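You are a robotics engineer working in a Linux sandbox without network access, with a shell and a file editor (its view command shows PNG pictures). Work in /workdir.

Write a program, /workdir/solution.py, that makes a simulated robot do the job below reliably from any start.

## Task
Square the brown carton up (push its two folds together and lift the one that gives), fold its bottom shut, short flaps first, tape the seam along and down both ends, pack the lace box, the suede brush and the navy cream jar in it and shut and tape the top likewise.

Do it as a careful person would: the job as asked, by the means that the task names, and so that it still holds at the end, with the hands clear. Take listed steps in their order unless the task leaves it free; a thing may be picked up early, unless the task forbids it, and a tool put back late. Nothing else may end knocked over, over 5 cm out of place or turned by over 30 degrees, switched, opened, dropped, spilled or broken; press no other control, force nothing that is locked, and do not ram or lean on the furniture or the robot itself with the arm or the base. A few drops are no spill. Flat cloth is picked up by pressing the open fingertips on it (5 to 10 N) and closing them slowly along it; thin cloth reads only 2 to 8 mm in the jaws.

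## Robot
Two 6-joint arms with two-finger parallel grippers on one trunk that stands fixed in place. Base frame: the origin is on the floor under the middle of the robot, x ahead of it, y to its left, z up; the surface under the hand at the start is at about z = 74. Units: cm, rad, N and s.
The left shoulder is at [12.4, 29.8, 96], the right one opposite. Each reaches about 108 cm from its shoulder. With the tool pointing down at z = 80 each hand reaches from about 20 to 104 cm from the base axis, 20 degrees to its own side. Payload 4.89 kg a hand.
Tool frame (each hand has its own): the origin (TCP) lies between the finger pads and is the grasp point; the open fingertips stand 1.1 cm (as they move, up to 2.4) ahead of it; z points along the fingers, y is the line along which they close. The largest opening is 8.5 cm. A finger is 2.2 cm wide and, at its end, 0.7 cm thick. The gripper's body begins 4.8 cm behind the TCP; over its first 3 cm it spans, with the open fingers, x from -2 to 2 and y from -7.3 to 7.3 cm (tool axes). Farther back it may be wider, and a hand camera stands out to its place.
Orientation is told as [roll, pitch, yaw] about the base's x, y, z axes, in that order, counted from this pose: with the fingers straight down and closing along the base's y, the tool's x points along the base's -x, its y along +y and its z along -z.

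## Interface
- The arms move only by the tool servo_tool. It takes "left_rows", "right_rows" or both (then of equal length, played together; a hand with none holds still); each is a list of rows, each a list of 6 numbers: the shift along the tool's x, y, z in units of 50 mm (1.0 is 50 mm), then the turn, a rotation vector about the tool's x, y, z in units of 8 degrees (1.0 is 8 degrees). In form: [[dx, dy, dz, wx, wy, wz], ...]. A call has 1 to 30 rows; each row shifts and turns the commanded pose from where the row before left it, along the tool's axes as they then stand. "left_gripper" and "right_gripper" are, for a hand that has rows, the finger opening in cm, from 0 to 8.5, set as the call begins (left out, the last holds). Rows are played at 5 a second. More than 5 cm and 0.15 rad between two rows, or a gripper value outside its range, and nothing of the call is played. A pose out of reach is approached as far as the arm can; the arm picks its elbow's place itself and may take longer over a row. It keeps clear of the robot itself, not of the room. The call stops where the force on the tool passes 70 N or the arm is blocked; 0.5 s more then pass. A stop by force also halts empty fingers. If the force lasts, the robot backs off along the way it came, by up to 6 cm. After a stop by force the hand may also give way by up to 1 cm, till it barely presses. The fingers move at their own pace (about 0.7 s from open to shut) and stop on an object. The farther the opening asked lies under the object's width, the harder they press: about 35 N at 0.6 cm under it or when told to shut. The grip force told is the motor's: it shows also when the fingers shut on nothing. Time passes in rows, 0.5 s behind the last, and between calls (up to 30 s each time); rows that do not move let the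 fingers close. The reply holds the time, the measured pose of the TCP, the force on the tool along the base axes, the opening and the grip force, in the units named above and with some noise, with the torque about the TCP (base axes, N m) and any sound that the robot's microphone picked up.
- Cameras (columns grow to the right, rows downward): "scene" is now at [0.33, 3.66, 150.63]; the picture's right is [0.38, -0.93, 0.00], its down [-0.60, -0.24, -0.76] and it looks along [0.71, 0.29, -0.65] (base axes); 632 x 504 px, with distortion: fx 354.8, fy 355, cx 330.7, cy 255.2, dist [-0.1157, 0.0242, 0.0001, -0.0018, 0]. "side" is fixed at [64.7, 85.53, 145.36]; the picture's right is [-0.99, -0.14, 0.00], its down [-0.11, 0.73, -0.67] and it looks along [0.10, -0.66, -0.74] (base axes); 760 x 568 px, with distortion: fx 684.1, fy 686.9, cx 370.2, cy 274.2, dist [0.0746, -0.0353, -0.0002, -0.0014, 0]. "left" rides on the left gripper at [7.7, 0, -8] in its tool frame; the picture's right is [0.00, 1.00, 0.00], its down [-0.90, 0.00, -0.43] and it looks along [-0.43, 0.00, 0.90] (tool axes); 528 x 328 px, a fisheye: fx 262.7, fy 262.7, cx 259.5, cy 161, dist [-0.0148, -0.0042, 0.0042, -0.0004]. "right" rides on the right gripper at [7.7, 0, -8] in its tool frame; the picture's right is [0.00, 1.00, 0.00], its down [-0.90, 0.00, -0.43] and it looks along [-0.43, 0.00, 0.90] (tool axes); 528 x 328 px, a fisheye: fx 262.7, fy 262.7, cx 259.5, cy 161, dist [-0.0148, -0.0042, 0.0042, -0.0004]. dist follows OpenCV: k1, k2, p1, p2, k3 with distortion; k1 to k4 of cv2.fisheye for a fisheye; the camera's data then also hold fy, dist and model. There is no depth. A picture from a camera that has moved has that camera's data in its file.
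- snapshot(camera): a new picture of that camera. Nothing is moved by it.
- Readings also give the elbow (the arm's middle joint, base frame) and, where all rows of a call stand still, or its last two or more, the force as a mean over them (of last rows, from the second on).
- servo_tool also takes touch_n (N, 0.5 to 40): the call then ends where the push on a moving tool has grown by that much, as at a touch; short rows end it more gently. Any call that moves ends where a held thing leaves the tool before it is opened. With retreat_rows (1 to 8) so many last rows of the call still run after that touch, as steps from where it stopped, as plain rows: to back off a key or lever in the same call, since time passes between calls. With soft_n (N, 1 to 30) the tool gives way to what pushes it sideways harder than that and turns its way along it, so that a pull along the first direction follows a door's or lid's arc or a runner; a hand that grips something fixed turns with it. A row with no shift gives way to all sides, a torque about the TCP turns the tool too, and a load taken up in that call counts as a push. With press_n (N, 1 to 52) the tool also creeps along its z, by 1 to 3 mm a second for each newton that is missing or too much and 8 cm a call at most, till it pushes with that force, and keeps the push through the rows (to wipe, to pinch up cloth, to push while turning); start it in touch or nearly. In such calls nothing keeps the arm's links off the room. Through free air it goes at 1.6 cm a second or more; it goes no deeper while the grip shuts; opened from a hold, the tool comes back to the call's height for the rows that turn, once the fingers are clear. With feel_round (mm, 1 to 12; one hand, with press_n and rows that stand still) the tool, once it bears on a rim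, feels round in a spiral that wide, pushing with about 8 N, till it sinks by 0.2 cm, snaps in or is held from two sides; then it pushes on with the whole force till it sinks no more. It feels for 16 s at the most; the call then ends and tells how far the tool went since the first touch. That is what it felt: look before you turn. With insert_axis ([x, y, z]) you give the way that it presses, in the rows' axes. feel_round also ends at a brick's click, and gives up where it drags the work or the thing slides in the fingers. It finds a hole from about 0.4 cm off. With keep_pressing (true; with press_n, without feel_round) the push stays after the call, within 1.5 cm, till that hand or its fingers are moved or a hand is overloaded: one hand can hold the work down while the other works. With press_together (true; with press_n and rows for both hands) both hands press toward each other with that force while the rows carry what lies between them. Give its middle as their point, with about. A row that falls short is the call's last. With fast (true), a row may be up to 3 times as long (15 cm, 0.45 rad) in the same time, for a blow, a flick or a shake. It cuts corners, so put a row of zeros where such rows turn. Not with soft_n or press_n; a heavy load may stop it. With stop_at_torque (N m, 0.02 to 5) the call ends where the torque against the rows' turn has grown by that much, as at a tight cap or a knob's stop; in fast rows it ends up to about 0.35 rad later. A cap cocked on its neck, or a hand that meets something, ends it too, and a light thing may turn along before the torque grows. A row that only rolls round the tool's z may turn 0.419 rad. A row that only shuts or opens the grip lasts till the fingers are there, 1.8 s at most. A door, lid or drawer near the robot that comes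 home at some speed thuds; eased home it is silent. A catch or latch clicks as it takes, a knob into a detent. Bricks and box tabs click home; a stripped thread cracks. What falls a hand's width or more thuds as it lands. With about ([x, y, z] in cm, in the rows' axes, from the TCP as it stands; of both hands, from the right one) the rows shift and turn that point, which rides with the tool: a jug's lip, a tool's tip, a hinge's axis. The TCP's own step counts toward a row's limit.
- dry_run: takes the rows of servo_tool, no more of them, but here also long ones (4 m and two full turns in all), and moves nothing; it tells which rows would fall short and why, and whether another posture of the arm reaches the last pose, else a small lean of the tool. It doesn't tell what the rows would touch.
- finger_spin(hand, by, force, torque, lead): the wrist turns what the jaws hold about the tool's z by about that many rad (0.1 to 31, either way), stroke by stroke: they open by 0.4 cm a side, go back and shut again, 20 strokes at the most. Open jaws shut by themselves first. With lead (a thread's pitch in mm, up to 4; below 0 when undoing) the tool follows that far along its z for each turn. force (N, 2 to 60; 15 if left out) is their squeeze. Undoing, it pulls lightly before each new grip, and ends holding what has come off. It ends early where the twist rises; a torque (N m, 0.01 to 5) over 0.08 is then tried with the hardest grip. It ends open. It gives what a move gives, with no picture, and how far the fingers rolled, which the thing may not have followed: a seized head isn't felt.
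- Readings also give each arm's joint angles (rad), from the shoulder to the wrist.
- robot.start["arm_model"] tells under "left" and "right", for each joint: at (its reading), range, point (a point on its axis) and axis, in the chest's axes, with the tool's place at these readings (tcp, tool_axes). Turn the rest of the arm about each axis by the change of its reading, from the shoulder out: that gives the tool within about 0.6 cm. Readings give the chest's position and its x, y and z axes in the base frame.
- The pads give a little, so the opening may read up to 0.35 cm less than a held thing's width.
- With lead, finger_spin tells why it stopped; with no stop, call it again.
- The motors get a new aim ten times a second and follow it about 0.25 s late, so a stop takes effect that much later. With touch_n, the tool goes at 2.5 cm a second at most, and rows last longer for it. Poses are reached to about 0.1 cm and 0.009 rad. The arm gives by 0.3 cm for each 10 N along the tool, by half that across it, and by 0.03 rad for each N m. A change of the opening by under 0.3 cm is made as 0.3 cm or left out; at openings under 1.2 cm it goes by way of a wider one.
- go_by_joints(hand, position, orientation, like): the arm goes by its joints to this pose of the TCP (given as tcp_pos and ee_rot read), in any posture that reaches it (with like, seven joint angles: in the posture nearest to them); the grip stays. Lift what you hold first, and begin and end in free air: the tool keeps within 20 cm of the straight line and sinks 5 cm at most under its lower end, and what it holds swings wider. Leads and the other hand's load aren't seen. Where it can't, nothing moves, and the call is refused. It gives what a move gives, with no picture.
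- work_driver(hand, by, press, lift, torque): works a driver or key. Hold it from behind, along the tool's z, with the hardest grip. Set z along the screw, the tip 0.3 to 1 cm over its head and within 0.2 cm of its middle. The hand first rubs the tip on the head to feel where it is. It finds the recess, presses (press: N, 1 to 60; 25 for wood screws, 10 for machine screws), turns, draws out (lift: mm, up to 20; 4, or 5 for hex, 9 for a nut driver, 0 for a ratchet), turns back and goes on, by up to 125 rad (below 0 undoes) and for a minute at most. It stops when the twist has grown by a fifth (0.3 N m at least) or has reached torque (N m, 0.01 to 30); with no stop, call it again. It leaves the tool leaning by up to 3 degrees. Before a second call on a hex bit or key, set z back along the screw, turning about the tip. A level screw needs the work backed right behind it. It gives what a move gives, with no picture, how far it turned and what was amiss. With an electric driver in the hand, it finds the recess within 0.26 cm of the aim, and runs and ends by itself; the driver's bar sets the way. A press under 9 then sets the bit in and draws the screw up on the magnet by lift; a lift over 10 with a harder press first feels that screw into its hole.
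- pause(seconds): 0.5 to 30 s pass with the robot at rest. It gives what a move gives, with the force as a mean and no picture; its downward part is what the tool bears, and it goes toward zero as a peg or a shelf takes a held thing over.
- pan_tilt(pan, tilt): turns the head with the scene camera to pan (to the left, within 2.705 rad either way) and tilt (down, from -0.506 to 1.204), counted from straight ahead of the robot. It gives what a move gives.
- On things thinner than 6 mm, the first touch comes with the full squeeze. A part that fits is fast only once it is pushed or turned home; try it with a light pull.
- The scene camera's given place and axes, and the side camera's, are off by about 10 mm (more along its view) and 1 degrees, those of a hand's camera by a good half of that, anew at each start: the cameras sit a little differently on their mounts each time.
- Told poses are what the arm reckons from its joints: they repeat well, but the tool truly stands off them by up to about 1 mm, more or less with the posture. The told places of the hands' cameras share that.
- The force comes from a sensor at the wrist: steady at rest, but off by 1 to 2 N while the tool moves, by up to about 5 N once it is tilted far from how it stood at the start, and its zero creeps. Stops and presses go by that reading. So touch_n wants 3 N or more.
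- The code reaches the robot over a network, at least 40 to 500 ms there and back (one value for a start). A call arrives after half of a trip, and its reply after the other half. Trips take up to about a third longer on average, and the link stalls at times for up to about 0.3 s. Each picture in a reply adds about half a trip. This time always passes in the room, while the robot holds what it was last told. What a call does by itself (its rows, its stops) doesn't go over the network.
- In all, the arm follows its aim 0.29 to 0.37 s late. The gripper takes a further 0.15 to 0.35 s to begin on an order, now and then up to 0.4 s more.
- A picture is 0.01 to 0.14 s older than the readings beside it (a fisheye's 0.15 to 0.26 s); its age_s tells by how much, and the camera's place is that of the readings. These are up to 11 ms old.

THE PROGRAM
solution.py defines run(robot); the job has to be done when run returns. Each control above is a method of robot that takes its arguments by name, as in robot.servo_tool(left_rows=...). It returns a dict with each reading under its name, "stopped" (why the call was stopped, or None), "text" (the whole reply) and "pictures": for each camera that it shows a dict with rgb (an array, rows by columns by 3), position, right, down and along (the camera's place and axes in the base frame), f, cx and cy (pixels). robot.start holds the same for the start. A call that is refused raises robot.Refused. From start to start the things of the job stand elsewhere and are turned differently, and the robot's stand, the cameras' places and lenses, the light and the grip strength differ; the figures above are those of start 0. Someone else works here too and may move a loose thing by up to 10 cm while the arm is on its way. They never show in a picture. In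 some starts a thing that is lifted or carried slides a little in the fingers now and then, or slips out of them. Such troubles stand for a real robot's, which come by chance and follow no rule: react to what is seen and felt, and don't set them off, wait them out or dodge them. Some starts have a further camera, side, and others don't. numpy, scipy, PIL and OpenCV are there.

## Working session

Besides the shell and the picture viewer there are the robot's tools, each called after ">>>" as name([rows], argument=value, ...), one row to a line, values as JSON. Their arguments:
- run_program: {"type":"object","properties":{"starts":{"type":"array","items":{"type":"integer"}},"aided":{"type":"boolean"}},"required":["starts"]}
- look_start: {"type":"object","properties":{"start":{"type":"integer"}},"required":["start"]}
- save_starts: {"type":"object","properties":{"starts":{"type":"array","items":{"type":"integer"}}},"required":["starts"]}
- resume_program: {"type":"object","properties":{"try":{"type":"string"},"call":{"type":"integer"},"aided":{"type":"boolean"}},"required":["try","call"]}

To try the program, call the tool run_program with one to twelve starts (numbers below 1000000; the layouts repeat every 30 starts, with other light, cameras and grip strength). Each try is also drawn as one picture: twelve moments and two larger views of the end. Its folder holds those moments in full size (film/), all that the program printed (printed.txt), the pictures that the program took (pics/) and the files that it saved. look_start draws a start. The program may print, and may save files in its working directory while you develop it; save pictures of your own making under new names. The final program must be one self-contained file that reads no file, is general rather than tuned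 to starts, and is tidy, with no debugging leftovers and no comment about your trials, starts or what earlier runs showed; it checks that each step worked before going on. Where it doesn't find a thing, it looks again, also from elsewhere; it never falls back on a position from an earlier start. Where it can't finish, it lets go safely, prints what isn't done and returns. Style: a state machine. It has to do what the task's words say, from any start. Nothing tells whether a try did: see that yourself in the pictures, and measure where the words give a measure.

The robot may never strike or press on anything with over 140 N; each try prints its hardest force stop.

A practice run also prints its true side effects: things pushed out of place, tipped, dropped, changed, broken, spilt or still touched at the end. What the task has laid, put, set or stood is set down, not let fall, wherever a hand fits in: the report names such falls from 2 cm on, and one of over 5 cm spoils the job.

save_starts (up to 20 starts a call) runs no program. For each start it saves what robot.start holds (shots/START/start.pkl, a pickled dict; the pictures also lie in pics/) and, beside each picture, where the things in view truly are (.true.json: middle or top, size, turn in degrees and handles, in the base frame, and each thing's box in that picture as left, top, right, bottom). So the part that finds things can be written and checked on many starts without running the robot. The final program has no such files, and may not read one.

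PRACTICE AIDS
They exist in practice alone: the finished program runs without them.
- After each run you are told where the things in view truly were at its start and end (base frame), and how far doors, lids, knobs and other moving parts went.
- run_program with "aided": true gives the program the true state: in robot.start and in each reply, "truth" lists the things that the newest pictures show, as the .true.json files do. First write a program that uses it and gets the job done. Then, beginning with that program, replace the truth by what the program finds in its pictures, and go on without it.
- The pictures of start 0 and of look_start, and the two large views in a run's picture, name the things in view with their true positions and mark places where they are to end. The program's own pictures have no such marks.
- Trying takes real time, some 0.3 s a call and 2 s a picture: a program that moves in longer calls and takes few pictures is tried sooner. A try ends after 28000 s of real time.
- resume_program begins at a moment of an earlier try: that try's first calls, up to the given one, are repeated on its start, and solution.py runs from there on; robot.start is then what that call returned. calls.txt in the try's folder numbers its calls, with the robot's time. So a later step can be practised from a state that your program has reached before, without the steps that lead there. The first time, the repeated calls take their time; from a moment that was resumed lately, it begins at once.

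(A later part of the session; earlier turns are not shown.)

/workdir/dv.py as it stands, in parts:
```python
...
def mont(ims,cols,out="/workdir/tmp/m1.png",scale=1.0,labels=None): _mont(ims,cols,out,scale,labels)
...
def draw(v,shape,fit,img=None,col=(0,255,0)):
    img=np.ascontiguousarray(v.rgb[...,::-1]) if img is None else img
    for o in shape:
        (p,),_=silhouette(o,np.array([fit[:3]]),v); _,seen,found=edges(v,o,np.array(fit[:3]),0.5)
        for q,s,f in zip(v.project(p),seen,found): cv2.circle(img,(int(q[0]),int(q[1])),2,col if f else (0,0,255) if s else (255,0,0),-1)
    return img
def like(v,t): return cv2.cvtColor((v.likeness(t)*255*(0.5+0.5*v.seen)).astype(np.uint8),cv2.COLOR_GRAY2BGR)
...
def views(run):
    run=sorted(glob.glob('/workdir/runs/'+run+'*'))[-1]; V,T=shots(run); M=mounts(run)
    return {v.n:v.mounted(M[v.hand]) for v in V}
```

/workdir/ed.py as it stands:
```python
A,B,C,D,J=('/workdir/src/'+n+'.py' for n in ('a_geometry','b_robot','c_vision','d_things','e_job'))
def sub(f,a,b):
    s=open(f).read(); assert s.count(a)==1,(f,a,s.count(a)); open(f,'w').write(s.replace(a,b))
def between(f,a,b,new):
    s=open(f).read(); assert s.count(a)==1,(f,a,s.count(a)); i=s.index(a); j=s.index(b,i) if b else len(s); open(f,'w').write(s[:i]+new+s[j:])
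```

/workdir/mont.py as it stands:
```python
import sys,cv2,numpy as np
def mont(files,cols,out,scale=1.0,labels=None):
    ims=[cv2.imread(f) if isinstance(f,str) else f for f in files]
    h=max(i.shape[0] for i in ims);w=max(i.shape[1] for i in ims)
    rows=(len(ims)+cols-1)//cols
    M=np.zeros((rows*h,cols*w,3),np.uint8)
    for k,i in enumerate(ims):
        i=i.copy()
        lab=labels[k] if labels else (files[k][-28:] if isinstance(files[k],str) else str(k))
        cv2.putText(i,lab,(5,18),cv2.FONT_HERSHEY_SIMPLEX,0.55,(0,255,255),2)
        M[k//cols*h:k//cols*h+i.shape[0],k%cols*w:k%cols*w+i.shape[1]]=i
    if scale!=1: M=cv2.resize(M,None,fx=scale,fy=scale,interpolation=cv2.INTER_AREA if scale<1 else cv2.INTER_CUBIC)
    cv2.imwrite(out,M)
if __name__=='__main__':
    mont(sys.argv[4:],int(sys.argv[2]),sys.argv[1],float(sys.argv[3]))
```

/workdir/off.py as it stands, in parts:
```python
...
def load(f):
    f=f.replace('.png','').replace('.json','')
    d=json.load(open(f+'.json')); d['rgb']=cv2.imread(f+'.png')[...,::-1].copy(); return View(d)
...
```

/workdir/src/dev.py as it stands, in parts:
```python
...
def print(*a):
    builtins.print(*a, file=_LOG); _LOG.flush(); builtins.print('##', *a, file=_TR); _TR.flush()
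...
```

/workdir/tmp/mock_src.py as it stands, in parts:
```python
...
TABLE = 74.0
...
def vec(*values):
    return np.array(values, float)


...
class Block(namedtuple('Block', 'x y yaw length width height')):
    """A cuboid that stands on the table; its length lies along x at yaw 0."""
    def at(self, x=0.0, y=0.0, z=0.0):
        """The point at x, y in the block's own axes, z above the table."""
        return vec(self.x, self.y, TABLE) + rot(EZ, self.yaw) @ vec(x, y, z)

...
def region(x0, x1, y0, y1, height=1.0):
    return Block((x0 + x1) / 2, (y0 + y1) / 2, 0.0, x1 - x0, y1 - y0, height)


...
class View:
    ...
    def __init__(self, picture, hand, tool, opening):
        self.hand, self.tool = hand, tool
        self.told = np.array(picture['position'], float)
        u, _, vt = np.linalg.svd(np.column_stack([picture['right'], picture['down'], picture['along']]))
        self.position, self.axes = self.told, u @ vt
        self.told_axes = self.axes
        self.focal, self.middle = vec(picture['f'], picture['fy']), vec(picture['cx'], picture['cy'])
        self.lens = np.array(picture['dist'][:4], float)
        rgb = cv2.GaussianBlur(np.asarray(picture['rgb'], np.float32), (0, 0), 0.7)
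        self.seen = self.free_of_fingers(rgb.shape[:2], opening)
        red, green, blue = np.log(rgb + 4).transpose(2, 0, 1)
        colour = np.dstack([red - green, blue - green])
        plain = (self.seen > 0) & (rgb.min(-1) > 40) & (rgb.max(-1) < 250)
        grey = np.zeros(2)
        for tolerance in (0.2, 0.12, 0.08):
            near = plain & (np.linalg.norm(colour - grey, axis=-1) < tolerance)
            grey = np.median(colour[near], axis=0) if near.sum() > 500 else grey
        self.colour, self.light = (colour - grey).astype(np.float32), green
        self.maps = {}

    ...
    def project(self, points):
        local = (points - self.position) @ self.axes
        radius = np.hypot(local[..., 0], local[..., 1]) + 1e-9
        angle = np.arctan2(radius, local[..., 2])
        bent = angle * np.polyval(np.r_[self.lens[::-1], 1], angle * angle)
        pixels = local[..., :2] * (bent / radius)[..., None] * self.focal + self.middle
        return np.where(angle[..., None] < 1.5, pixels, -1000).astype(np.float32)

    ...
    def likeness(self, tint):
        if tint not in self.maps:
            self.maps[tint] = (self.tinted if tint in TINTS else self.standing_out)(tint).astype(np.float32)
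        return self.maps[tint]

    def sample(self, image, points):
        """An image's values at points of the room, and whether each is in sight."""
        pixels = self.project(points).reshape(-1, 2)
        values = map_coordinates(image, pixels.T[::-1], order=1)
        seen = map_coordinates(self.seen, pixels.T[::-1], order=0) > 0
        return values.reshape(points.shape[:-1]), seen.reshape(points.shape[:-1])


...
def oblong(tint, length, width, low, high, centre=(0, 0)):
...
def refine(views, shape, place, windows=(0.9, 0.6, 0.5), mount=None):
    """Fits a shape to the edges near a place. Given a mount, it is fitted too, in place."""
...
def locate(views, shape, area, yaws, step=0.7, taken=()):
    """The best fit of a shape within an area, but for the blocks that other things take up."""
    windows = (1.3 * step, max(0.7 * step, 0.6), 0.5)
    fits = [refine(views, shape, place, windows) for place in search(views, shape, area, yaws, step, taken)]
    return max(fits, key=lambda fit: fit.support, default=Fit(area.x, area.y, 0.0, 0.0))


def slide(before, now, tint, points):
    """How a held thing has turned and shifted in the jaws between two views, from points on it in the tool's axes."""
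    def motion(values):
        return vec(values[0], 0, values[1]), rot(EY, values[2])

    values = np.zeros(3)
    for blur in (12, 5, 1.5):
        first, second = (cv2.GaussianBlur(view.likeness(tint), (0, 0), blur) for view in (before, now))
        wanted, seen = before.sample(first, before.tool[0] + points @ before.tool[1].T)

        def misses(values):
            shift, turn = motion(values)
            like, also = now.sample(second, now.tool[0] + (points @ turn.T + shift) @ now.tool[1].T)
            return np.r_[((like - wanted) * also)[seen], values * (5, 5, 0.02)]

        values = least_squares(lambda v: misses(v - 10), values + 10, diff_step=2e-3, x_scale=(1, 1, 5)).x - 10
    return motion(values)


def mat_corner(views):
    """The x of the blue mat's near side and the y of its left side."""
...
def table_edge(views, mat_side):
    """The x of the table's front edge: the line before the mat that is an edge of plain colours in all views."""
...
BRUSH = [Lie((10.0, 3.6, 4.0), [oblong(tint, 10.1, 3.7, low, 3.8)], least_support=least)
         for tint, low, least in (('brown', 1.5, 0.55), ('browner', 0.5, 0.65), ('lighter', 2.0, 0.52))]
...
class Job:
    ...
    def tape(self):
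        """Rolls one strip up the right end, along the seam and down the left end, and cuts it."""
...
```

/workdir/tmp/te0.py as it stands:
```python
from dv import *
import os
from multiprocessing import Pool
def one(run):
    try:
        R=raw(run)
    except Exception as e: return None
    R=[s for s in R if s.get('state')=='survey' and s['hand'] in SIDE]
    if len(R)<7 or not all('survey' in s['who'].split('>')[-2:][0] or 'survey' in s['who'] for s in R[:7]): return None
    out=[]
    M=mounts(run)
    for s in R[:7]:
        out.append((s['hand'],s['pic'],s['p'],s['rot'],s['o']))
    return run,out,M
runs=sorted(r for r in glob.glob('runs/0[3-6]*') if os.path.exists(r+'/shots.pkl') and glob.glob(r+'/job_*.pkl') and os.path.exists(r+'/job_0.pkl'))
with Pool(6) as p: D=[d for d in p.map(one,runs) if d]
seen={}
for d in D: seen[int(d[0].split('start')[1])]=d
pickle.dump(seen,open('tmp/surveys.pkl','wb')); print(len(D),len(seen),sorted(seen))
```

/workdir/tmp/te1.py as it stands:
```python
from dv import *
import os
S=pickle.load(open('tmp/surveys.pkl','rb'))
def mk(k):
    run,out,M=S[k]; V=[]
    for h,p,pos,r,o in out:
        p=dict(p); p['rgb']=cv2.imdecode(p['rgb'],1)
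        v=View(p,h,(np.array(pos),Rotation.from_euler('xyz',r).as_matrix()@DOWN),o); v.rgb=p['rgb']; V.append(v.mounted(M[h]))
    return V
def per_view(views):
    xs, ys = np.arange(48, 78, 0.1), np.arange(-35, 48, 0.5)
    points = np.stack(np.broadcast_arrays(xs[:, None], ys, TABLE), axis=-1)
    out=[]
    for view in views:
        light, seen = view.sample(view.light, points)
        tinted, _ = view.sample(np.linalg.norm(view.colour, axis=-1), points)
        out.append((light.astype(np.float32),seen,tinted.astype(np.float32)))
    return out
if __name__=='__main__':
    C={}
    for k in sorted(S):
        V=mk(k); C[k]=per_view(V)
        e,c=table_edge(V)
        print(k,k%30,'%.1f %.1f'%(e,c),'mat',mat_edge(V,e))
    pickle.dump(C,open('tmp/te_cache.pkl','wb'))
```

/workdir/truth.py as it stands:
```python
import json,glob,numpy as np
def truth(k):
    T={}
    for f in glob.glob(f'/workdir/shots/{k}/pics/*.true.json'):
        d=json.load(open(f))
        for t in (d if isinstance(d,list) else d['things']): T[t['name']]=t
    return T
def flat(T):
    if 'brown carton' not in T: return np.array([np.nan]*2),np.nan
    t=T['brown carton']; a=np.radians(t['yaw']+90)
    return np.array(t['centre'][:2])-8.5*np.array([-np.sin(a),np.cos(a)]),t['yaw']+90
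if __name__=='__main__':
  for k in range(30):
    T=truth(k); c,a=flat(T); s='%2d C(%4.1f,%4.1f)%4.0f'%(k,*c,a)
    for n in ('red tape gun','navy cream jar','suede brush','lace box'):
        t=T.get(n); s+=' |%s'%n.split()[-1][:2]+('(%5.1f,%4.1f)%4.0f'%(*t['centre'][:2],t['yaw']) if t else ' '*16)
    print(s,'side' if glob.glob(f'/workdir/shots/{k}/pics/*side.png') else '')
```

```bash
cd /workdir; for r in runs/064_*; do echo "== $r"; grep -v '^\[' $r/log.txt | cut -c1-160 | uniq -c; done; cat runs/064_start147/log.txt | cut -c1-150 | head -40
```

```text
== runs/064_start144
      1 All done.
== runs/064_start145
      1 All done.
== runs/064_start146
      1 All done.
== runs/064_start147
      8 gather: the lace box meets something on its way down
      1 Not done: square the carton up, fold the bottom shut, tape the bottom, pack the lace box, pack the suede brush, pack the navy cream jar, fold the top shut, tape
== runs/064_start148
      1 pack: the navy cream jar has slipped out of the fingers
      1 All done.
== runs/064_start149
      1 All done.
== runs/064_start157
      1 tape: the tape gun has turned in the fingers
      1 take_gun: the tape gun has slipped out of the fingers
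      2 tape: the tape gun has turned in the fingers
      1 All done.
== runs/064_start159
      1 All done.
== runs/064_start164
      1 All done.
== runs/064_start167
      1 align: the left hand does not find the surface that it should press on
      1 All done.
== runs/064_start172
      1 pack: the fingers meet something beside the suede brush
      1 All done.
== runs/064_start174
      1 All done.
[0 t0 cpu1] survey None  
[24 t59 cpu14] align flat (79.0,26.7,13.6) 
[42 t98 cpu15] align flat (68.3,31.0,0.0) 
[44 t100 cpu16] gather flat (68.9,30.5,1.9) 
gather: the lace box meets something on its way down
[57 t127 cpu16] gather flat (68.9,30.5,1.9) 
gather: the lace box meets something on its way down
[70 t154 cpu17] gather flat (68.9,30.5,1.9) 
gather: the lace box meets something on its way down
[83 t182 cpu18] gather flat (68.9,30.5,1.9) 
gather: the lace box meets something on its way down
[96 t211 cpu18] gather flat (68.9,30.5,1.9) 
gather: the lace box meets something on its way down
[109 t241 cpu19] gather flat (68.9,30.5,1.9) 
gather: the lace box meets something on its way down
[122 t270 cpu20] gather flat (68.9,30.5,1.9) 
gather: the lace box meets something on its way down
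[137 t307 cpu20] gather flat (68.9,30.5,1.9) 
gather: the lace box meets something on its way down
[150 t339 cpu21] finish flat (68.9,30.5,1.9) 
Not done: square the carton up, fold the bottom shut, tape the bottom, pack the lace box, pack the suede brush, pack the navy cream jar, fold the top 
[151 t344] end 
```

```bash
cd /workdir && sed -n '/gather flat/,$p' runs/064_start147/trace.txt | head -34 | cut -c1-220; grep -n "align" runs/064_start167/trace.txt | cut -c1-200 | head -40
```

```text
## [44 t100 cpu16] gather flat (68.9,30.5,1.9) 
45 t104 look_at:941>look:889>travel:361 14 L(92.1,2.7,91.6) F(0.1,0.2,0.2) o8.5 
46 look:890>picture:871>picture:365 PIC left 
47 t109 relocate:1124>pick:1207>travel:361 19 L(92.2,-1.3,83.5) F(0.5,-0.3,0.2) o7.0 
48 pick:1208>picture:871>picture:365 PIC left 
49 t113 gather:1191>relocate:1124>pick:1210 14 L(94.5,-1.3,76.9) F(0.0,0.0,0.7) o7.0 
50 t114 relocate:1124>pick:1220>grip:256 1 L(94.5,-1.3,77.0) F(0.1,0.2,1.2) o4.1 
51 t116 gather:1191>relocate:1124>pick:1225 4 L(94.5,-1.3,82.4) F(0.6,0.0,-0.7) o4.1 
52 t117 relocate:1125>put:1240>travel:361 6 L(82.8,4.0,82.4) F(0.3,-0.4,-0.2) o4.1 
53 t119 gather:1191>relocate:1125>put:1241 14 L(82.8,4.0,81.0) F(0.6,0.3,1.5) o4.1 STOP stopped in row 5 (left hand): the force on the tool changed by as much
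## gather: the lace box meets something on its way down
54 t121 put_back:1254>put:1240>travel:361 6 L(94.5,-1.3,82.4) F(0.2,0.2,-0.4) o4.1 
55 t124 recover:1811>put_back:1254>put:1241 15 L(94.6,-1.5,77.0) F(0.4,0.4,1.2) o4.1 STOP stopped in row 14 (left hand): the force on the tool changed by as muc
56 t126 put_back:1254>put:1245>grip:256 1 L(94.5,-1.5,77.0) F(0.4,-0.4,0.2) o7.0 
57 t127 recover:1811>put_back:1254>put:1246 3 L(94.5,-1.4,82.4) F(-0.1,-0.2,-0.1) o7.0 
## [57 t127 cpu16] gather flat (68.9,30.5,1.9) 
58 t132 look_at:941>look:889>travel:361 20 L(92.0,3.0,91.7) F(0.8,0.2,0.1) o8.5 
59 look:890>picture:871>picture:365 PIC left 
60 t136 relocate:1124>pick:1207>travel:361 19 L(92.1,-1.6,83.5) F(0.2,0.2,0.6) o7.0 
61 pick:1208>picture:871>picture:365 PIC left 
62 t140 gather:1191>relocate:1124>pick:1210 14 L(94.5,-1.6,76.8) F(0.2,0.3,0.7) o7.0 
63 t141 relocate:1124>pick:1220>grip:256 1 L(94.5,-1.7,76.9) F(0.2,0.1,0.8) o4.1 
64 t143 gather:1191>relocate:1124>pick:1225 4 L(94.5,-1.7,82.4) F(0.7,-0.1,-0.6) o4.1 
65 t145 relocate:1125>put:1240>travel:361 6 L(82.8,4.0,82.4) F(0.6,-0.3,-0.2) o4.1 
66 t146 gather:1191>relocate:1125>put:1241 14 L(82.9,4.0,80.9) F(0.8,0.0,1.2) o4.1 STOP stopped in row 5 (left hand): the force on the tool changed by as much
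## gather: the lace box meets something on its way down
67 t148 put_back:1254>put:1240>travel:361 6 L(94.5,-1.7,82.4) F(0.2,0.3,0.0) o4.1 
68 t152 recover:1811>put_back:1254>put:1241 14 L(94.5,-1.6,76.9) F(0.0,-0.3,1.3) o4.1 STOP stopped in row 13 (left hand): the force on the tool changed by as muc
69 t153 put_back:1254>put:1245>grip:256 1 L(94.5,-1.6,76.9) F(0.0,-0.4,0.1) o7.0 
70 t154 recover:1811>put_back:1254>put:1246 3 L(94.6,-1.6,82.4) F(0.4,-0.2,0.0) o7.0 
## [70 t154 cpu17] gather flat (68.9,30.5,1.9) 
71 t159 look_at:941>look:889>travel:361 20 L(92.1,2.6,91.7) F(0.5,0.6,-0.5) o8.5 
72 look:890>picture:871>picture:365 PIC left 
73 t164 relocate:1124>pick:1207>travel:361 19 L(92.1,-1.8,83.5) F(0.7,-0.1,-0.2) o7.0 
20:## [18 t52 cpu10] align flat (79.0,29.6,9.6) 
25:23 t77 align:1034>pull:1167>travel:361 6 L(64.5,7.9,84.3) F(0.5,0.1,-0.4) o0.0 
26:24 t78 align:1034>pull:1168>feel:260 3 L(64.5,7.9,84.3) F(0.9,0.0,-0.3) o0.0 
27:25 t81 align:1034>pull:1169 10 L(64.6,7.8,79.4) F(1.0,0.6,0.2) o0.0 
28:26 t83 align:1034>pull:1170>feel:260 3 L(64.6,7.8,79.4) F(1.1,0.7,0.3) o0.0 
29:27 t85 align:1034>pull:1171>press:275 4 L(64.6,7.8,79.2) F(1.0,0.3,0.1) o0.0 
30:28 t87 align:1034>pull:1171>press:275 4 L(64.6,7.8,79.1) F(1.5,0.3,-0.2) o0.0 
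31:29 t89 align:1034>pull:1171>press:275 4 L(64.6,7.8,78.9) F(1.3,0.1,-0.1) o0.0 
32:30 t90 align:1034>pull:1171>press:275 4 L(64.6,7.8,78.7) F(2.0,-0.2,0.6) o0.0 
33:31 t92 align:1034>pull:1171>press:275 4 L(64.6,7.8,78.6) F(1.7,-0.4,0.2) o0.0 
34:32 t94 align:1034>pull:1171>press:275 4 L(64.6,7.8,78.4) F(1.0,-0.6,0.1) o0.0 
35:33 t96 align:1034>pull:1171>press:275 4 L(64.6,7.8,78.2) F(1.3,-0.5,0.3) o0.0 
36:34 t98 align:1034>pull:1171>press:275 4 L(64.6,7.8,78.1) F(1.0,-0.6,-0.2) o0.0 
37:35 t100 align:1034>pull:1171>press:275 4 L(64.6,7.8,77.9) F(0.4,-0.3,0.0) o0.0 
38:36 t102 align:1034>pull:1171>press:275 4 L(64.6,7.8,77.8) F(1.0,-0.4,0.7) o0.0 
39:## align: the left hand does not find the surface that it should press on
42:## [38 t105 cpu18] align flat (79.0,29.7,9.3) 
47:43 t120 align:1034>pull:1167>travel:361 6 L(61.3,10.3,84.3) F(0.6,0.5,-0.3) o0.0 
48:44 t122 align:1034>pull:1168>feel:260 3 L(61.4,10.3,84.3) F(0.9,0.3,-0.5) o0.0 
49:45 t124 align:1034>pull:1169 10 L(61.4,10.2,80.8) F(1.3,0.0,0.1) o0.0 STOP stopped in row 9 (left hand): the force on the tool changed by as much
50:46 t126 align:1034>pull:1170>feel:260 3 L(61.4,10.2,80.8) F(0.5,0.1,-0.3) o0.0 
51:47 t128 align:1034>pull:1171>press:275 4 L(61.4,10.2,80.8) F(0.3,0.5,4.1) o0.0 
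52:48 t131 align:1034>pull:1172 10 L(64.5,5.0,80.8) F(-0.2,1.2,3.4) o0.0 
53:49 t132 align:1034>pull:1174 2 L(64.4,5.0,84.3) F(1.0,-0.2,-0.8) o0.0 
54:50 t134 align:1034>pull:1175>grip:256 1 L(64.3,5.0,84.3) F(0.8,-0.1,-0.6) o8.5 
55:## [50 t134 cpu23] align flat (79.1,29.6,9.5) 
58:53 t146 align:1045>travel:361 28 L(76.2,41.3,83.7) F(1.2,-0.2,-0.3) o0.0 
59:54 t150 align:1045>travel:361 19 R(79.6,16.4,83.9) F(-0.8,-1.1,-0.4) o0.0 
60:55 t152 align:1046 5 L(76.2,41.3,78.2) F(1.0,0.1,-0.3) o0.0 R(79.5,16.4,78.5) F(0.2,-0.1,-0.1) o0.0 
61:56 t154 align:1048>press:275 4 L(76.2,41.3,78.0) F(1.0,0.3,0.0) o0.0 
62:57 t156 align:1048>press:275 4 L(76.3,41.3,77.7) F(1.0,0.7,0.0) o0.0 
63:58 t158 align:1048>press:275 4 L(76.3,41.3,77.6) F(1.3,0.7,1.8) o0.0 
64:59 t160 align:1048>press:275 4 L(76.3,41.3,77.5) F(0.7,0.7,4.5) o0.0 
65:60 t162 align:1048>press:275 4 L(76.3,41.3,77.5) F(0.5,0.3,6.6) o0.0 
66:61 t164 align:1048>press:275 4 R(79.5,16.3,78.2) F(0.2,0.4,-0.1) o0.0 L(76.3,41.3,77.5) F(0.5,0.5,6.6) o0.0 
67:62 t166 align:1048>press:275 4 R(79.6,16.3,78.0) F(0.1,-0.2,0.0) o0.0 L(76.3,41.3,77.5) F(0.6,0.3,6.4) o0.0 
68:63 t167 align:1048>press:275 4 R(79.5,16.3,77.9) F(0.3,0.0,3.7) o0.0 L(76.3,41.3,77.5) F(0.5,0.5,6.3) o0.0 
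69:64 t169 align:1048>press:275 4 R(79.6,16.4,77.9) F(-0.1,-0.2,5.2) o0.0 L(76.3,41.3,77.5) F(1.0,0.6,6.3) o0.0 
70:65 t174 align:1052 19 L(62.1,48.8,77.5) F(2.2,-0.6,2.4) o0.0 R(61.3,23.5,77.9) F(1.5,-1.1,4.7) o0.0 
71:66 t176 align:1054 2 L(62.7,48.6,84.8) F(0.8,0.3,-0.1) o0.0 R(61.7,23.3,85.0) F(-0.2,-0.7,-0.6) o0.0 
```

```bash
cd /workdir && head -28 runs/064_start147/trace.txt | cut -c1-170; cat > tmp/jb.py <<'EOF'
import glob,pickle,re,sys
from dv import *
exec(open('/workdir/src/e_job.py').read())
def _load(v):
    if isinstance(v, tuple) and len(v) == 2 and isinstance(v[0], str) and v[0] in globals() and isinstance(v[1], tuple): return globals()[v[0]](*map(_load, v[1]))
    if isinstance(v, dict) and not isinstance(v, Counter): return {k: _load(x) for k, x in v.items()}
    if isinstance(v, list): return [_load(x) for x in v]
    return v
def job(run,n):
    st,d,*_=pickle.load(open(f'/workdir/runs/{run}/job_{n}.pkl','rb')); return _load(d)
if __name__=='__main__':
    for n in sys.argv[2:]:
        d=job(sys.argv[1],int(n)); print(n,d['edge'],{k:np.array(b[:3]) for k,b in d['things'].items()})
EOF
PYTHONPATH=.:$PYTHONPATH python3 tmp/jb.py 064_start147 24 44 57
```

```text
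## [0 t0 cpu1] survey None  
1 t2 survey:979>park:968>travel:361 5 L(46.0,52.0,106.0) F(0.2,0.2,0.0) o8.5 
2 t4 survey:983>travel:361 6 R(71.9,10.1,103.3) F(-0.4,-0.7,0.4) o8.5 
3 survey:984>picture:365 PIC right 
4 t9 survey:983>travel:361 25 R(71.0,6.3,99.9) F(0.2,-0.1,0.3) o8.5 
5 survey:984>picture:365 PIC right 
6 t16 survey:983>travel:361 30 R(72.0,14.8,101.0) F(-0.1,0.3,0.0) o8.5 
7 t18 survey:983>travel:361 7 R(71.3,16.2,101.5) F(0.8,0.0,0.2) o8.5 
8 survey:984>picture:365 PIC right 
9 t24 survey:979>park:968>travel:361 17 R(45.9,-32.0,106.0) F(-0.5,0.6,-0.6) o8.5 
10 t26 survey:983>travel:361 9 L(69.8,34.0,105.9) F(-0.7,0.4,0.0) o8.5 
11 survey:984>picture:365 PIC left 
12 t30 survey:983>travel:361 16 L(75.2,47.0,101.7) F(-0.4,-0.4,0.5) o8.5 
13 survey:984>picture:365 PIC left 
14 t34 survey:983>travel:361 14 L(71.2,20.7,101.3) F(0.9,-0.3,0.8) o8.5 
15 survey:984>picture:365 PIC left 
16 t41 survey:983>travel:361 30 L(75.8,16.9,97.5) F(0.7,0.2,0.5) o8.5 
17 t43 survey:983>travel:361 10 L(77.1,16.0,96.8) F(0.7,0.4,0.4) o8.5 
18 survey:984>picture:365 PIC left 
19 t52 look_at:941>look:889>travel:361 5 L(73.2,4.4,100.1) F(0.4,0.4,0.2) o8.5 
20 look:890>picture:871>picture:365 PIC left 
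21 t55 look_at:941>look:889>travel:361 5 L(89.5,7.6,100.0) F(0.3,0.0,0.1) o8.5 
22 look:890>picture:871>picture:365 PIC left 
23 t59 look_at:941>look:889>travel:361 7 L(99.1,22.0,91.4) F(0.9,0.1,0.3) o8.5 
24 look:890>picture:871>picture:365 PIC left 
## [24 t59 cpu14] align flat (79.0,26.7,13.6) 
25 t65 sight_carton:900>look:889>travel:361 22 L(83.3,29.5,101.5) F(-0.5,0.1,-0.1) o8.5 
26 look:890>picture:871>picture:365 PIC left 
24 63.79999999999998 {'lace box': array([94.58, -1.56, -2.41]), 'suede brush': array([107.23,  20.67,  85.99]), 'navy cream jar': array([67.69,  1.45, -0.  ]), 'tape gun': array([90.75, 60.06, 11.94])}
44 63.79999999999998 {'lace box': array([94.58, -1.56, -2.41]), 'suede brush': array([107.23,  20.67,  85.99]), 'navy cream jar': array([67.69,  1.45, -0.  ]), 'tape gun': array([90.75, 60.06, 11.94])}
57 63.79999999999998 {'lace box': array([94.49, -1.39, -2.3 ]), 'suede brush': array([107.23,  20.67,  85.99]), 'navy cream jar': array([67.69,  1.45, -0.  ]), 'tape gun': array([90.75, 60.06, 11.94])}
```

```bash
cd /workdir && cat > tmp/br1.py <<'EOF'
from dv import *
V=views('064_start147')
shape=BRUSH[0].shape
ims=[]
for n in (15,18,20,24):
    v=V[n]
    ims+= [draw(v,shape,(78.5,-0.6,33) if n<24 else (107.23,20.67,86)),like(v,'brown'),cv2.cvtColor((np.clip(v.likeness('browner'),0,1)*255).astype(np.uint8),cv2.COLOR_GRAY2BGR)]
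    print(n,[np.array(refine([v],l.shape,vec(78.5,-0.6,33))) for l in BRUSH])
    P=np.array([Block(78.5,-0.6,33,10,3.6,4).at(x,y,3.8) for x in (-3,0,3) for y in (-1,0,1)])
    print('  colour',[np.median(v.sample(v.colour[...,i],P)[0]).round(2) for i in (0,1)], v.rgb[tuple(v.project(P[4]).astype(int)[::-1])] if v.sample(v.seen,P[4:5])[1][0] else None)
mont(ims,3)
EOF
PYTHONPATH=.:$PYTHONPATH python3 tmp/br1.py
```

```text
15 [array([78.45, -0.83, 34.21,  0.5 ]), array([78.59, -1.25, 32.34,  0.75]), array([78.36, -0.98, 30.5 ,  0.  ])]
  colour [np.float32(-0.02), np.float32(-0.26)] [255 255 205]
18 [array([78.51, -0.73, 33.08,  0.58]), array([78.48, -0.97, 32.77,  0.92]), array([78.41, -0.97, 30.5 ,  0.75])]
  colour [np.float32(-0.02), np.float32(-0.34)] [254 254 198]
20 [array([78.52, -0.47, 32.88,  0.46]), array([78.49, -0.63, 32.16,  0.83]), array([78.35, -0.77, 32.38,  0.71])]
  colour [np.float32(-0.02), np.float32(-0.3)] [255 255 207]
24 [array([78.5, -0.6, 33. ,  0. ]), array([78.5, -0.6, 33. ,  0. ]), array([78.5, -0.6, 33. ,  0. ])]
  colour [np.float32(0.0), np.float32(0.0)] None
```

View /workdir/tmp/m1.png

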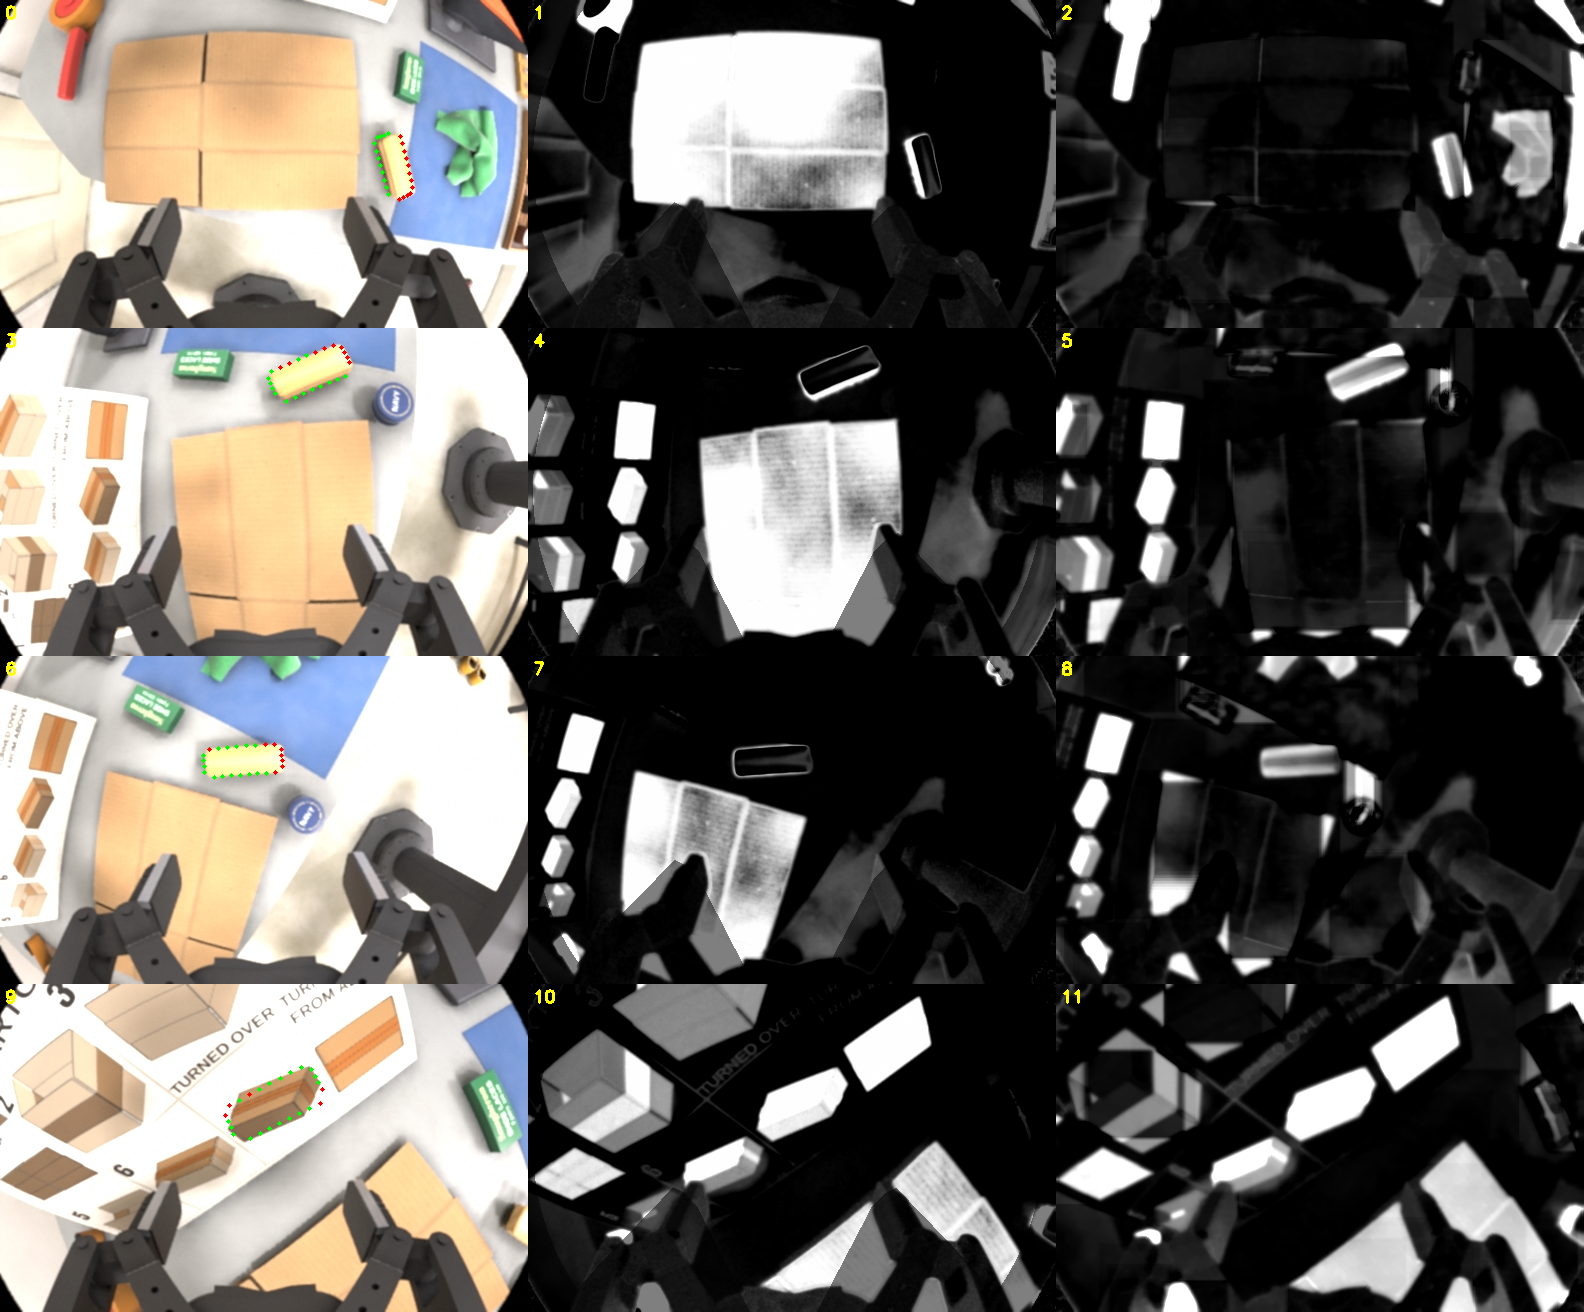

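>>> save_starts(starts=[1000,1001,1002,1003,1004,1005,1006,1007,1008,1009,1010,1011,1012,1013,1014,1015,1016,1017,1018,1019])

```text
shots/1000: start.pkl, pics/000_scene.true.json, pics/000_right.true.json, pics/000_left.true.json, pics/000_side.true.json
shots/1001: start.pkl, pics/000_scene.true.json, pics/000_right.true.json, pics/000_left.true.json, pics/000_side.true.json
shots/1002: start.pkl, pics/000_scene.true.json, pics/000_right.true.json, pics/000_left.true.json, pics/000_side.true.json
shots/1003: start.pkl, pics/000_scene.true.json, pics/000_right.true.json, pics/000_left.true.json, pics/000_side.true.json
shots/1004: start.pkl, pics/000_scene.true.json, pics/000_right.true.json, pics/000_left.true.json, pics/000_side.true.json
shots/1005: start.pkl, pics/000_scene.true.json, pics/000_right.true.json, pics/000_left.true.json, pics/000_side.true.json
shots/1006: start.pkl, pics/000_scene.true.json, pics/000_right.true.json, pics/000_left.true.json, pics/000_side.true.json
shots/1007: start.pkl, pics/000_scene.true.json, pics/000_right.true.json, pics/000_left.true.json, pics/000_side.true.json
shots/1008: start.pkl, pics/000_scene.true.json, pics/000_right.true.json, pics/000_left.true.json, pics/000_side.true.json
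shots/1009: start.pkl, pics/000_scene.true.json, pics/000_right.true.json, pics/000_left.true.json, pics/000_side.true.json
shots/1010: start.pkl, pics/000_scene.true.json, pics/000_right.true.json, pics/000_left.true.json, pics/000_side.true.json
shots/1011: start.pkl, pics/000_scene.true.json, pics/000_right.true.json, pics/000_left.true.json, pics/000_side.true.json
shots/1012: start.pkl, pics/000_scene.true.json, pics/000_right.true.json, pics/000_left.true.json, pics/000_side.true.json
shots/1013: start.pkl, pics/000_scene.true.json, pics/000_right.true.json, pics/000_left.true.json, pics/000_side.true.json
shots/1014: start.pkl, pics/000_scene.true.json, pics/000_right.true.json, pics/000_left.true.json, pics/000_side.true.json
shots/1015: start.pkl, pics/000_scene.true.json, pics/000_right.true.json, pics/000_left.true.json, pics/000_side.true.json
shots/1016: start.pkl, pics/000_scene.true.json, pics/000_right.true.json, pics/000_left.true.json, pics/000_side.true.json
shots/1017: start.pkl, pics/000_scene.true.json, pics/000_right.true.json, pics/000_left.true.json, pics/000_side.true.json
shots/1018: start.pkl, pics/000_scene.true.json, pics/000_right.true.json, pics/000_left.true.json, pics/000_side.true.json
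shots/1019: start.pkl, pics/000_scene.true.json, pics/000_right.true.json, pics/000_left.true.json, pics/000_side.true.json
```

```bash
cd /workdir; ls shots | wc -l; ls shots/1000 shots/1000/pics; python3 - <<'EOF'
import json,glob
names=set()
for f in glob.glob('shots/*/pics/*.true.json'):
    t=json.load(open(f)); t=t.get('things',t) if isinstance(t,dict) else t
    names|={x['name'] for x in t}
print(names)
EOF
```

```text
50
shots/1000:
pics
start.pkl

shots/1000/pics:
000_left.json
000_left.png
000_left.true.json
000_right.json
000_right.png
000_right.true.json
000_scene.json
000_scene.png
000_scene.true.json
000_side.json
000_side.png
000_side.true.json
{'brown carton front bottom flap', 'sole brush', 'brown carton right wall', 'brown carton right top flap', 'shiny stud', 'brown carton left top flap', 'brown carton left bottom flap', 'polishing cloth', 'shine caddy', 'red tape gun', 'brown carton right bottom flap', 'shine brush', 'brown carton inside', 'brown carton back bottom flap', 'brown carton back wall', 'brown carton front top flap', 'lace box', 'brown carton', 'suede brush', 'brown carton back top flap', 'brown carton left wall', 'black cream jar', 'brown cream jar', 'dauber brush', 'navy cream jar'}
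```

```bash
cd /workdir && sed -i "s/runs\/0\[3-6\]\*/runs\/0[3-9]*/" tmp/te0.py && PYTHONPATH=.:$PYTHONPATH python3 tmp/te0.py | cut -c1-20 && cat > tmp/ex1.py <<'EOF'
import sys; sys.path.insert(0,'tmp')
from te1 import *
rows=[]
for k in sorted(S):
    V=mk(k); r=[k]
    for v in (V[0],V[3]):
        m=(v.likeness('brown')>0.3)|((v.colour[...,1]<-0.2)&(v.rgb[...,0]>250)); m=cv2.erode(m.astype(np.uint8),np.ones((15,15)))>0
        rgb=v.rgb.astype(np.float32); noise=np.std((rgb-cv2.blur(rgb,(3,3)))[m][:,2])
        r+=[*np.median(rgb[m],axis=0),(rgb[m][:,0]>=252).mean()*100,noise]
    rows.append(r)
R=np.array(rows); np.set_printoptions(precision=1)
for name,c in (('right',1),('left',6)):
    o=np.argsort(R[:,c+1]); print(name,'dark'); print(R[o[:4]][:,[0,*range(c,c+5)]]); print('bright'); print(R[o[-7:]][:,[0,*range(c,c+5)]])
    print('R/G',np.percentile(np.log(R[:,c]/R[:,c+1]),[0,10,50,90,100])*100,'B/G',np.percentile(np.log(R[:,c+2]/R[:,c+1]),[0,10,50,90,100])*100,'noise',np.percentile(R[:,c+4],[0,10,50,90,100]))
print(np.corrcoef(R[:,2],R[:,7])[0,1],np.std(np.log(R[:,2]/R[:,7])),np.std(np.log(R[:,7])))
EOF
PYTHONPATH=.:$PYTHONPATH python3 tmp/ex1.py
```

```text
102 86 [0, 1, 2, 3, 
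right dark
[[174.  103.   84.   64.    0.    1.2]
 [143.  118.   86.   57.    0.    2.5]
 [ 42.  113.   88.   64.    0.    2.1]
 [157.  114.   89.   63.    0.    1.5]]
bright
[[140.  161.  129.   93.    0.    2.5]
 [ 34.  168.  131.   91.    0.    1.1]
 [133.  173.  135.   96.    0.    2.7]
 [ 31.  176.  136.   95.    1.    2. ]
 [  7.  172.  136.  101.    1.1   2. ]
 [ 16.  175.  136.   95.    0.    1.8]
 [ 13.  178.  145.  103.    0.    2.2]]
R/G [17.2 19.6 24.4 28.5 34.3] B/G [-43.3 -38.1 -34.  -28.8 -25. ] noise [0.9 1.3 1.8 2.4 2.8]
left dark
[[ 11.  108.   85.   62.    0.    2. ]
 [139.  113.   87.   61.    0.    1.6]
 [  3.  113.   88.   63.    0.    1.2]
 [ 16.  124.   92.   61.    0.    1.2]]
bright
[[172.  172.  137.  102.    0.    1.6]
 [ 19.  178.  143.  105.    0.    1.8]
 [128.  176.  147.  109.    0.    1.9]
 [138.  188.  156.  116.    0.1   1.8]
 [ 10.  203.  156.  108.    0.    2.3]
 [130.  200.  169.  128.    0.    2.4]
 [147.  255.  217.  156.   81.9   1.4]]
R/G [15.3 20.1 25.  29.8 38.4] B/G [-46.6 -39.4 -33.6 -28.8 -25.6] noise [0.8 1.3 1.7 2.3 2.9]
0.18567831100027898 0.1586440117715719 0.13441506365259673
```

```bash
cd /workdir && cat > tmp/ex2.py <<'EOF'
import glob,cv2,numpy as np,sys
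np.set_printoptions(precision=2,suppress=True,linewidth=170)
ks=sorted(int(d.split('/')[1]) for d in glob.glob('shots/*'))
for cam in ('left','right','scene','side'):
    R=[]
    for k in ks:
        im=cv2.imread(f'shots/{k}/pics/000_{cam}.png')
        if im is None: continue
        h,w=im.shape[:2]; c=im[:int(h*0.62),w//6:-w//6].astype(np.float32)
        R.append((k,np.median(c[...,1]),c[...,1].mean(),(c.max(-1)>=252).mean()*100,np.log(c[...,2].mean()/c[...,0].mean())))
    R=np.array(R); o=np.argsort(R[:,2])
    print(cam,len(R),'mean G pct',np.percentile(R[:,2],[0,5,25,50,75,95,100]).round(),'dark',[(int(r[0]),int(r[2])) for r in R[o[:3]]],'bright',[(int(r[0]),int(r[2]),int(r[3])) for r in R[o[-4:]]])
    o=np.argsort(R[:,4]); print('    cast',[(int(r[0]),round(float(r[4]),2)) for r in R[np.r_[o[:3],o[-3:]]]])
EOF
python3 tmp/ex2.py; python3 - <<'EOF'
import cv2
for k in (147,144,145):
    import glob
    for f in sorted(glob.glob(f'/workdir/runs/064_start{k}/pics/*left.png'))[:12]:
        im=cv2.imread(f); h,w=im.shape[:2]; print(int(im[:int(h*0.62),w//6:-w//6,1].mean()),end=' ')
    print()
EOF
```

```text
left 50 mean G pct [ 99. 109. 123. 133. 142. 164. 176.] dark [(11, 99), (3, 103), (1003, 107)] bright [(1014, 158, 0), (10, 168, 0), (1013, 170, 0), (1004, 176, 2)]
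    cast [(1008, 0.0), (22, 0.04), (5, 0.04), (0, 0.28), (16, 0.29), (25, 0.31)]
right 50 mean G pct [104. 112. 129. 137. 146. 166. 208.] dark [(24, 103), (3, 105), (28, 111)] bright [(1004, 164, 0), (1017, 166, 0), (19, 181, 0), (7, 208, 20)]
    cast [(22, -0.16), (23, -0.07), (2, -0.07), (1019, 0.17), (1012, 0.21), (1011, 0.25)]
scene 50 mean G pct [103. 114. 131. 139. 147. 157. 168.] dark [(1012, 102), (1017, 113), (21, 113)] bright [(1013, 154, 0), (19, 159, 0), (13, 164, 1), (1007, 168, 4)]
    cast [(5, -0.11), (12, -0.1), (1014, -0.02), (0, 0.14), (4, 0.14), (29, 0.27)]
side 50 mean G pct [ 99. 100. 112. 120. 127. 134. 149.] dark [(1002, 98), (24, 99), (7, 99)] bright [(8, 131, 0), (6, 135, 0), (17, 139, 0), (1004, 149, 1)]
    cast [(1003, 0.01), (23, 0.04), (20, 0.06), (29, 0.27), (1004, 0.27), (27, 0.33)]
231 216 189 198 207 207 203 216 188 212 181 172 
132 119 102 117 121 132 125 113 103 121 126 111 
121 101 86 93 95 100 107 104 99 96 106 112 
```

```bash
cd /workdir && cat > tmp/or1.py <<'EOF'
import sys; sys.path.insert(0,'tmp')
from te1 import *
ims=[]
for k in (17,13,7,24):
    V=mk(k); near,mat=mat_corner(V); E=table_edge(V,near)
    xs,ys=E+np.arange(55,25,-0.125),mat+np.arange(75,-20,-0.125)
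    P=np.stack(np.broadcast_arrays(xs[:,None],ys,TABLE),-1)
    acc=0;cnt=0
    for v in V:
        s=[v.sample(v.rgb[...,c].astype(np.float32),P) for c in (2,1,0)]
        acc=acc+np.dstack([a for a,_ in s])*s[0][1][...,None]; cnt=cnt+s[0][1]
    im=(acc/np.maximum(cnt,1)[...,None]).astype(np.uint8).copy()
    for x in (35,40,45,50):
        r=int((55-x)*8); cv2.line(im,(0,r),(760,r),(0,255,0),1); cv2.putText(im,str(x),(0,r-2),0,0.4,(0,255,255))
    for y in range(-10,71,10):
        c=int((75-y)*8); cv2.line(im,(c,225),(c,240),(0,0,255),1); cv2.putText(im,str(y),(c,235),0,0.4,(0,255,255))
    ims.append(im)
mont(ims,2)
EOF
PYTHONPATH=.:$PYTHONPATH python3 tmp/or1.py
```

```text
(no output)
```

View /workdir/tmp/m1.png

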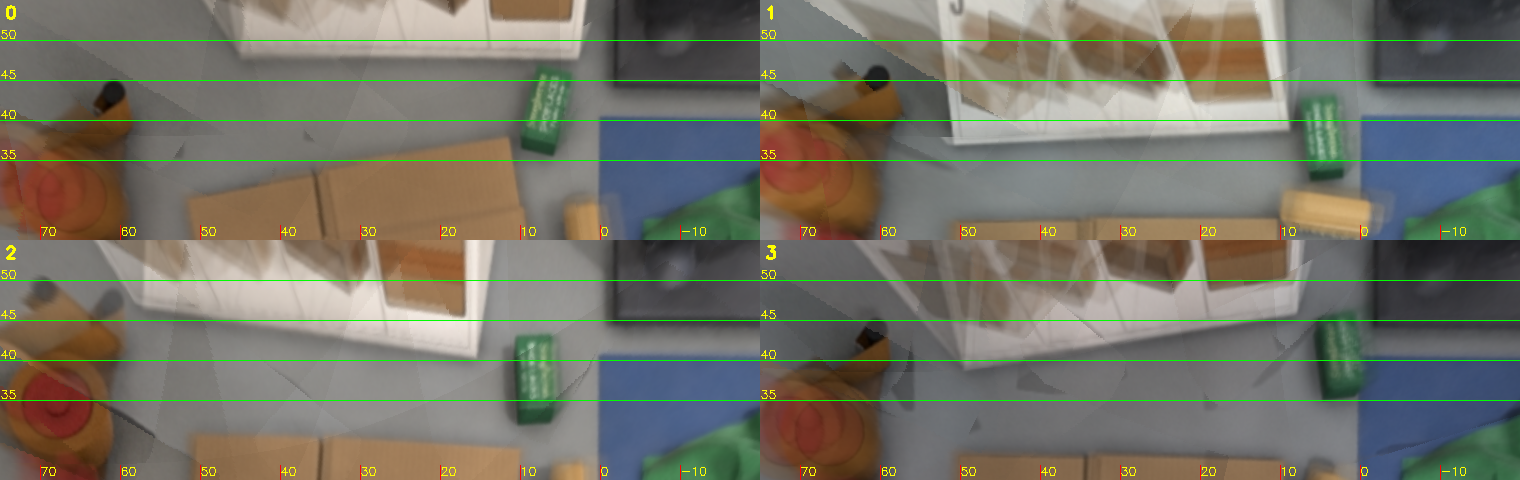

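```bash
cd /workdir && cat > tmp/e134.py <<'EOF'
from ed import *
sub(C,'''        self.colour, self.light = (colour - grey).astype(np.float32), green
''','''        colour = (colour - grey) * (rgb.min(-1) < 245)[..., None]
        # Where red is overexposed, it is taken to be as strong as the lack of blue makes it in card, wood and tape.
        colour[..., 0] = np.maximum(colour[..., 0], np.where(rgb[..., 0] > 245, -0.75 * colour[..., 1], -np.inf))
        self.colour, self.light = colour.astype(np.float32), green
''')
sub(C,'''def slide(before''','''def darker_than_ground(views, block):
    """Whether what the views show in a block's place is clearly darker than what lies round it."""
    def light(spread):
        points = oblong(None, block.length + spread, block.width + spread, 0, 0).points
        samples = [view.sample(view.light, np.array([block.at(x, y, block.height) for x, y in points])) for view in views]
        return [np.median(values[seen]) if seen.any() else 0 for values, seen in samples]

    return np.subtract(light(3), light(-2)).max() > 0.15


def slide(before''')
EOF
PYTHONPATH=. python3 tmp/e134.py; cat > tmp/br2.py <<'EOF'
import sys; sys.path.insert(0,'tmp')
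from te1 import *
import truth as TR
def dk(v,block):
    def light(spread):
        points = oblong(None, block.length + spread, block.width + spread, 0, 0).points
        values,seen=v.sample(v.light, np.array([block.at(x, y, block.height) for x, y in points]))
        return np.median(values[seen]) if seen.any() else np.nan
    return light(3)-light(-2)
T_,F_=[],[]
for k in sorted(S)[30:]:
    V=mk(k); near,mat=mat_corner(V); E=near-3.7
    b=TR.truth(k%30)['suede brush']
    for v in V[3:]:
        f=refine([v],BRUSH[0].shape,vec(*b['centre'][:2],b['yaw']))
        if f.support>0.3 or k==147: T_.append((k,f.support,dk(v,Block(*f[:3],10,3.6,4))))
        f=locate([v],BRUSH[0].shape,region(E+38,E+52,mat+14,mat+60),range(0,180,12))
        if f.support>0.45: F_.append((k,f.support,dk(v,Block(*f[:3],10,3.6,4)),f.x-E))
T_,F_=np.array(T_),np.array(F_)
print('true',len(T_),np.percentile(T_[:,1],[0,5,50,100]),np.nanpercentile(T_[:,2],[0,50,95,99,100])); print(T_[T_[:,0]==147])
print('false',len(F_),np.percentile(F_[:,1],[0,50,95,100]),np.nanpercentile(F_[:,2],[0,5,20,50,100]),np.percentile(F_[:,3],[0,50,100]))
print(F_[F_[:,2]<0.2])
EOF
PYTHONPATH=.:$PYTHONPATH python3 tmp/br2.py
```

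```text
true 166 [0.   0.75 1.   1.  ] [-0.62 -0.47 -0.24 -0.13 -0.1 ]
[[147.     0.96  -0.37]
 [147.     0.      nan]
 [147.     0.92  -0.35]
 [147.     1.    -0.37]]
false 72 [0.45 0.62 0.77 1.  ] [-0.31  0.1   0.21  0.33  0.88] [36.76 50.1  52.25]
[[ 32.     0.62   0.13  51.01]
 [ 36.     0.75   0.14  49.52]
 [ 44.     0.53   0.13  50.02]
 [ 50.     0.67   0.01  36.76]
 [ 69.     0.5    0.11  50.77]
 [122.     0.75   0.03  51.11]
 [122.     0.62   0.13  50.97]
 [126.     0.83   0.16  49.32]
 [129.     0.46   0.16  50.73]
 [136.     0.75   0.1   52.03]
 [139.     0.67   0.19  50.08]
 [141.     0.53   0.1   51.35]
 [159.     0.5    0.14  50.5 ]
 [172.     0.53  -0.31  40.49]]
```

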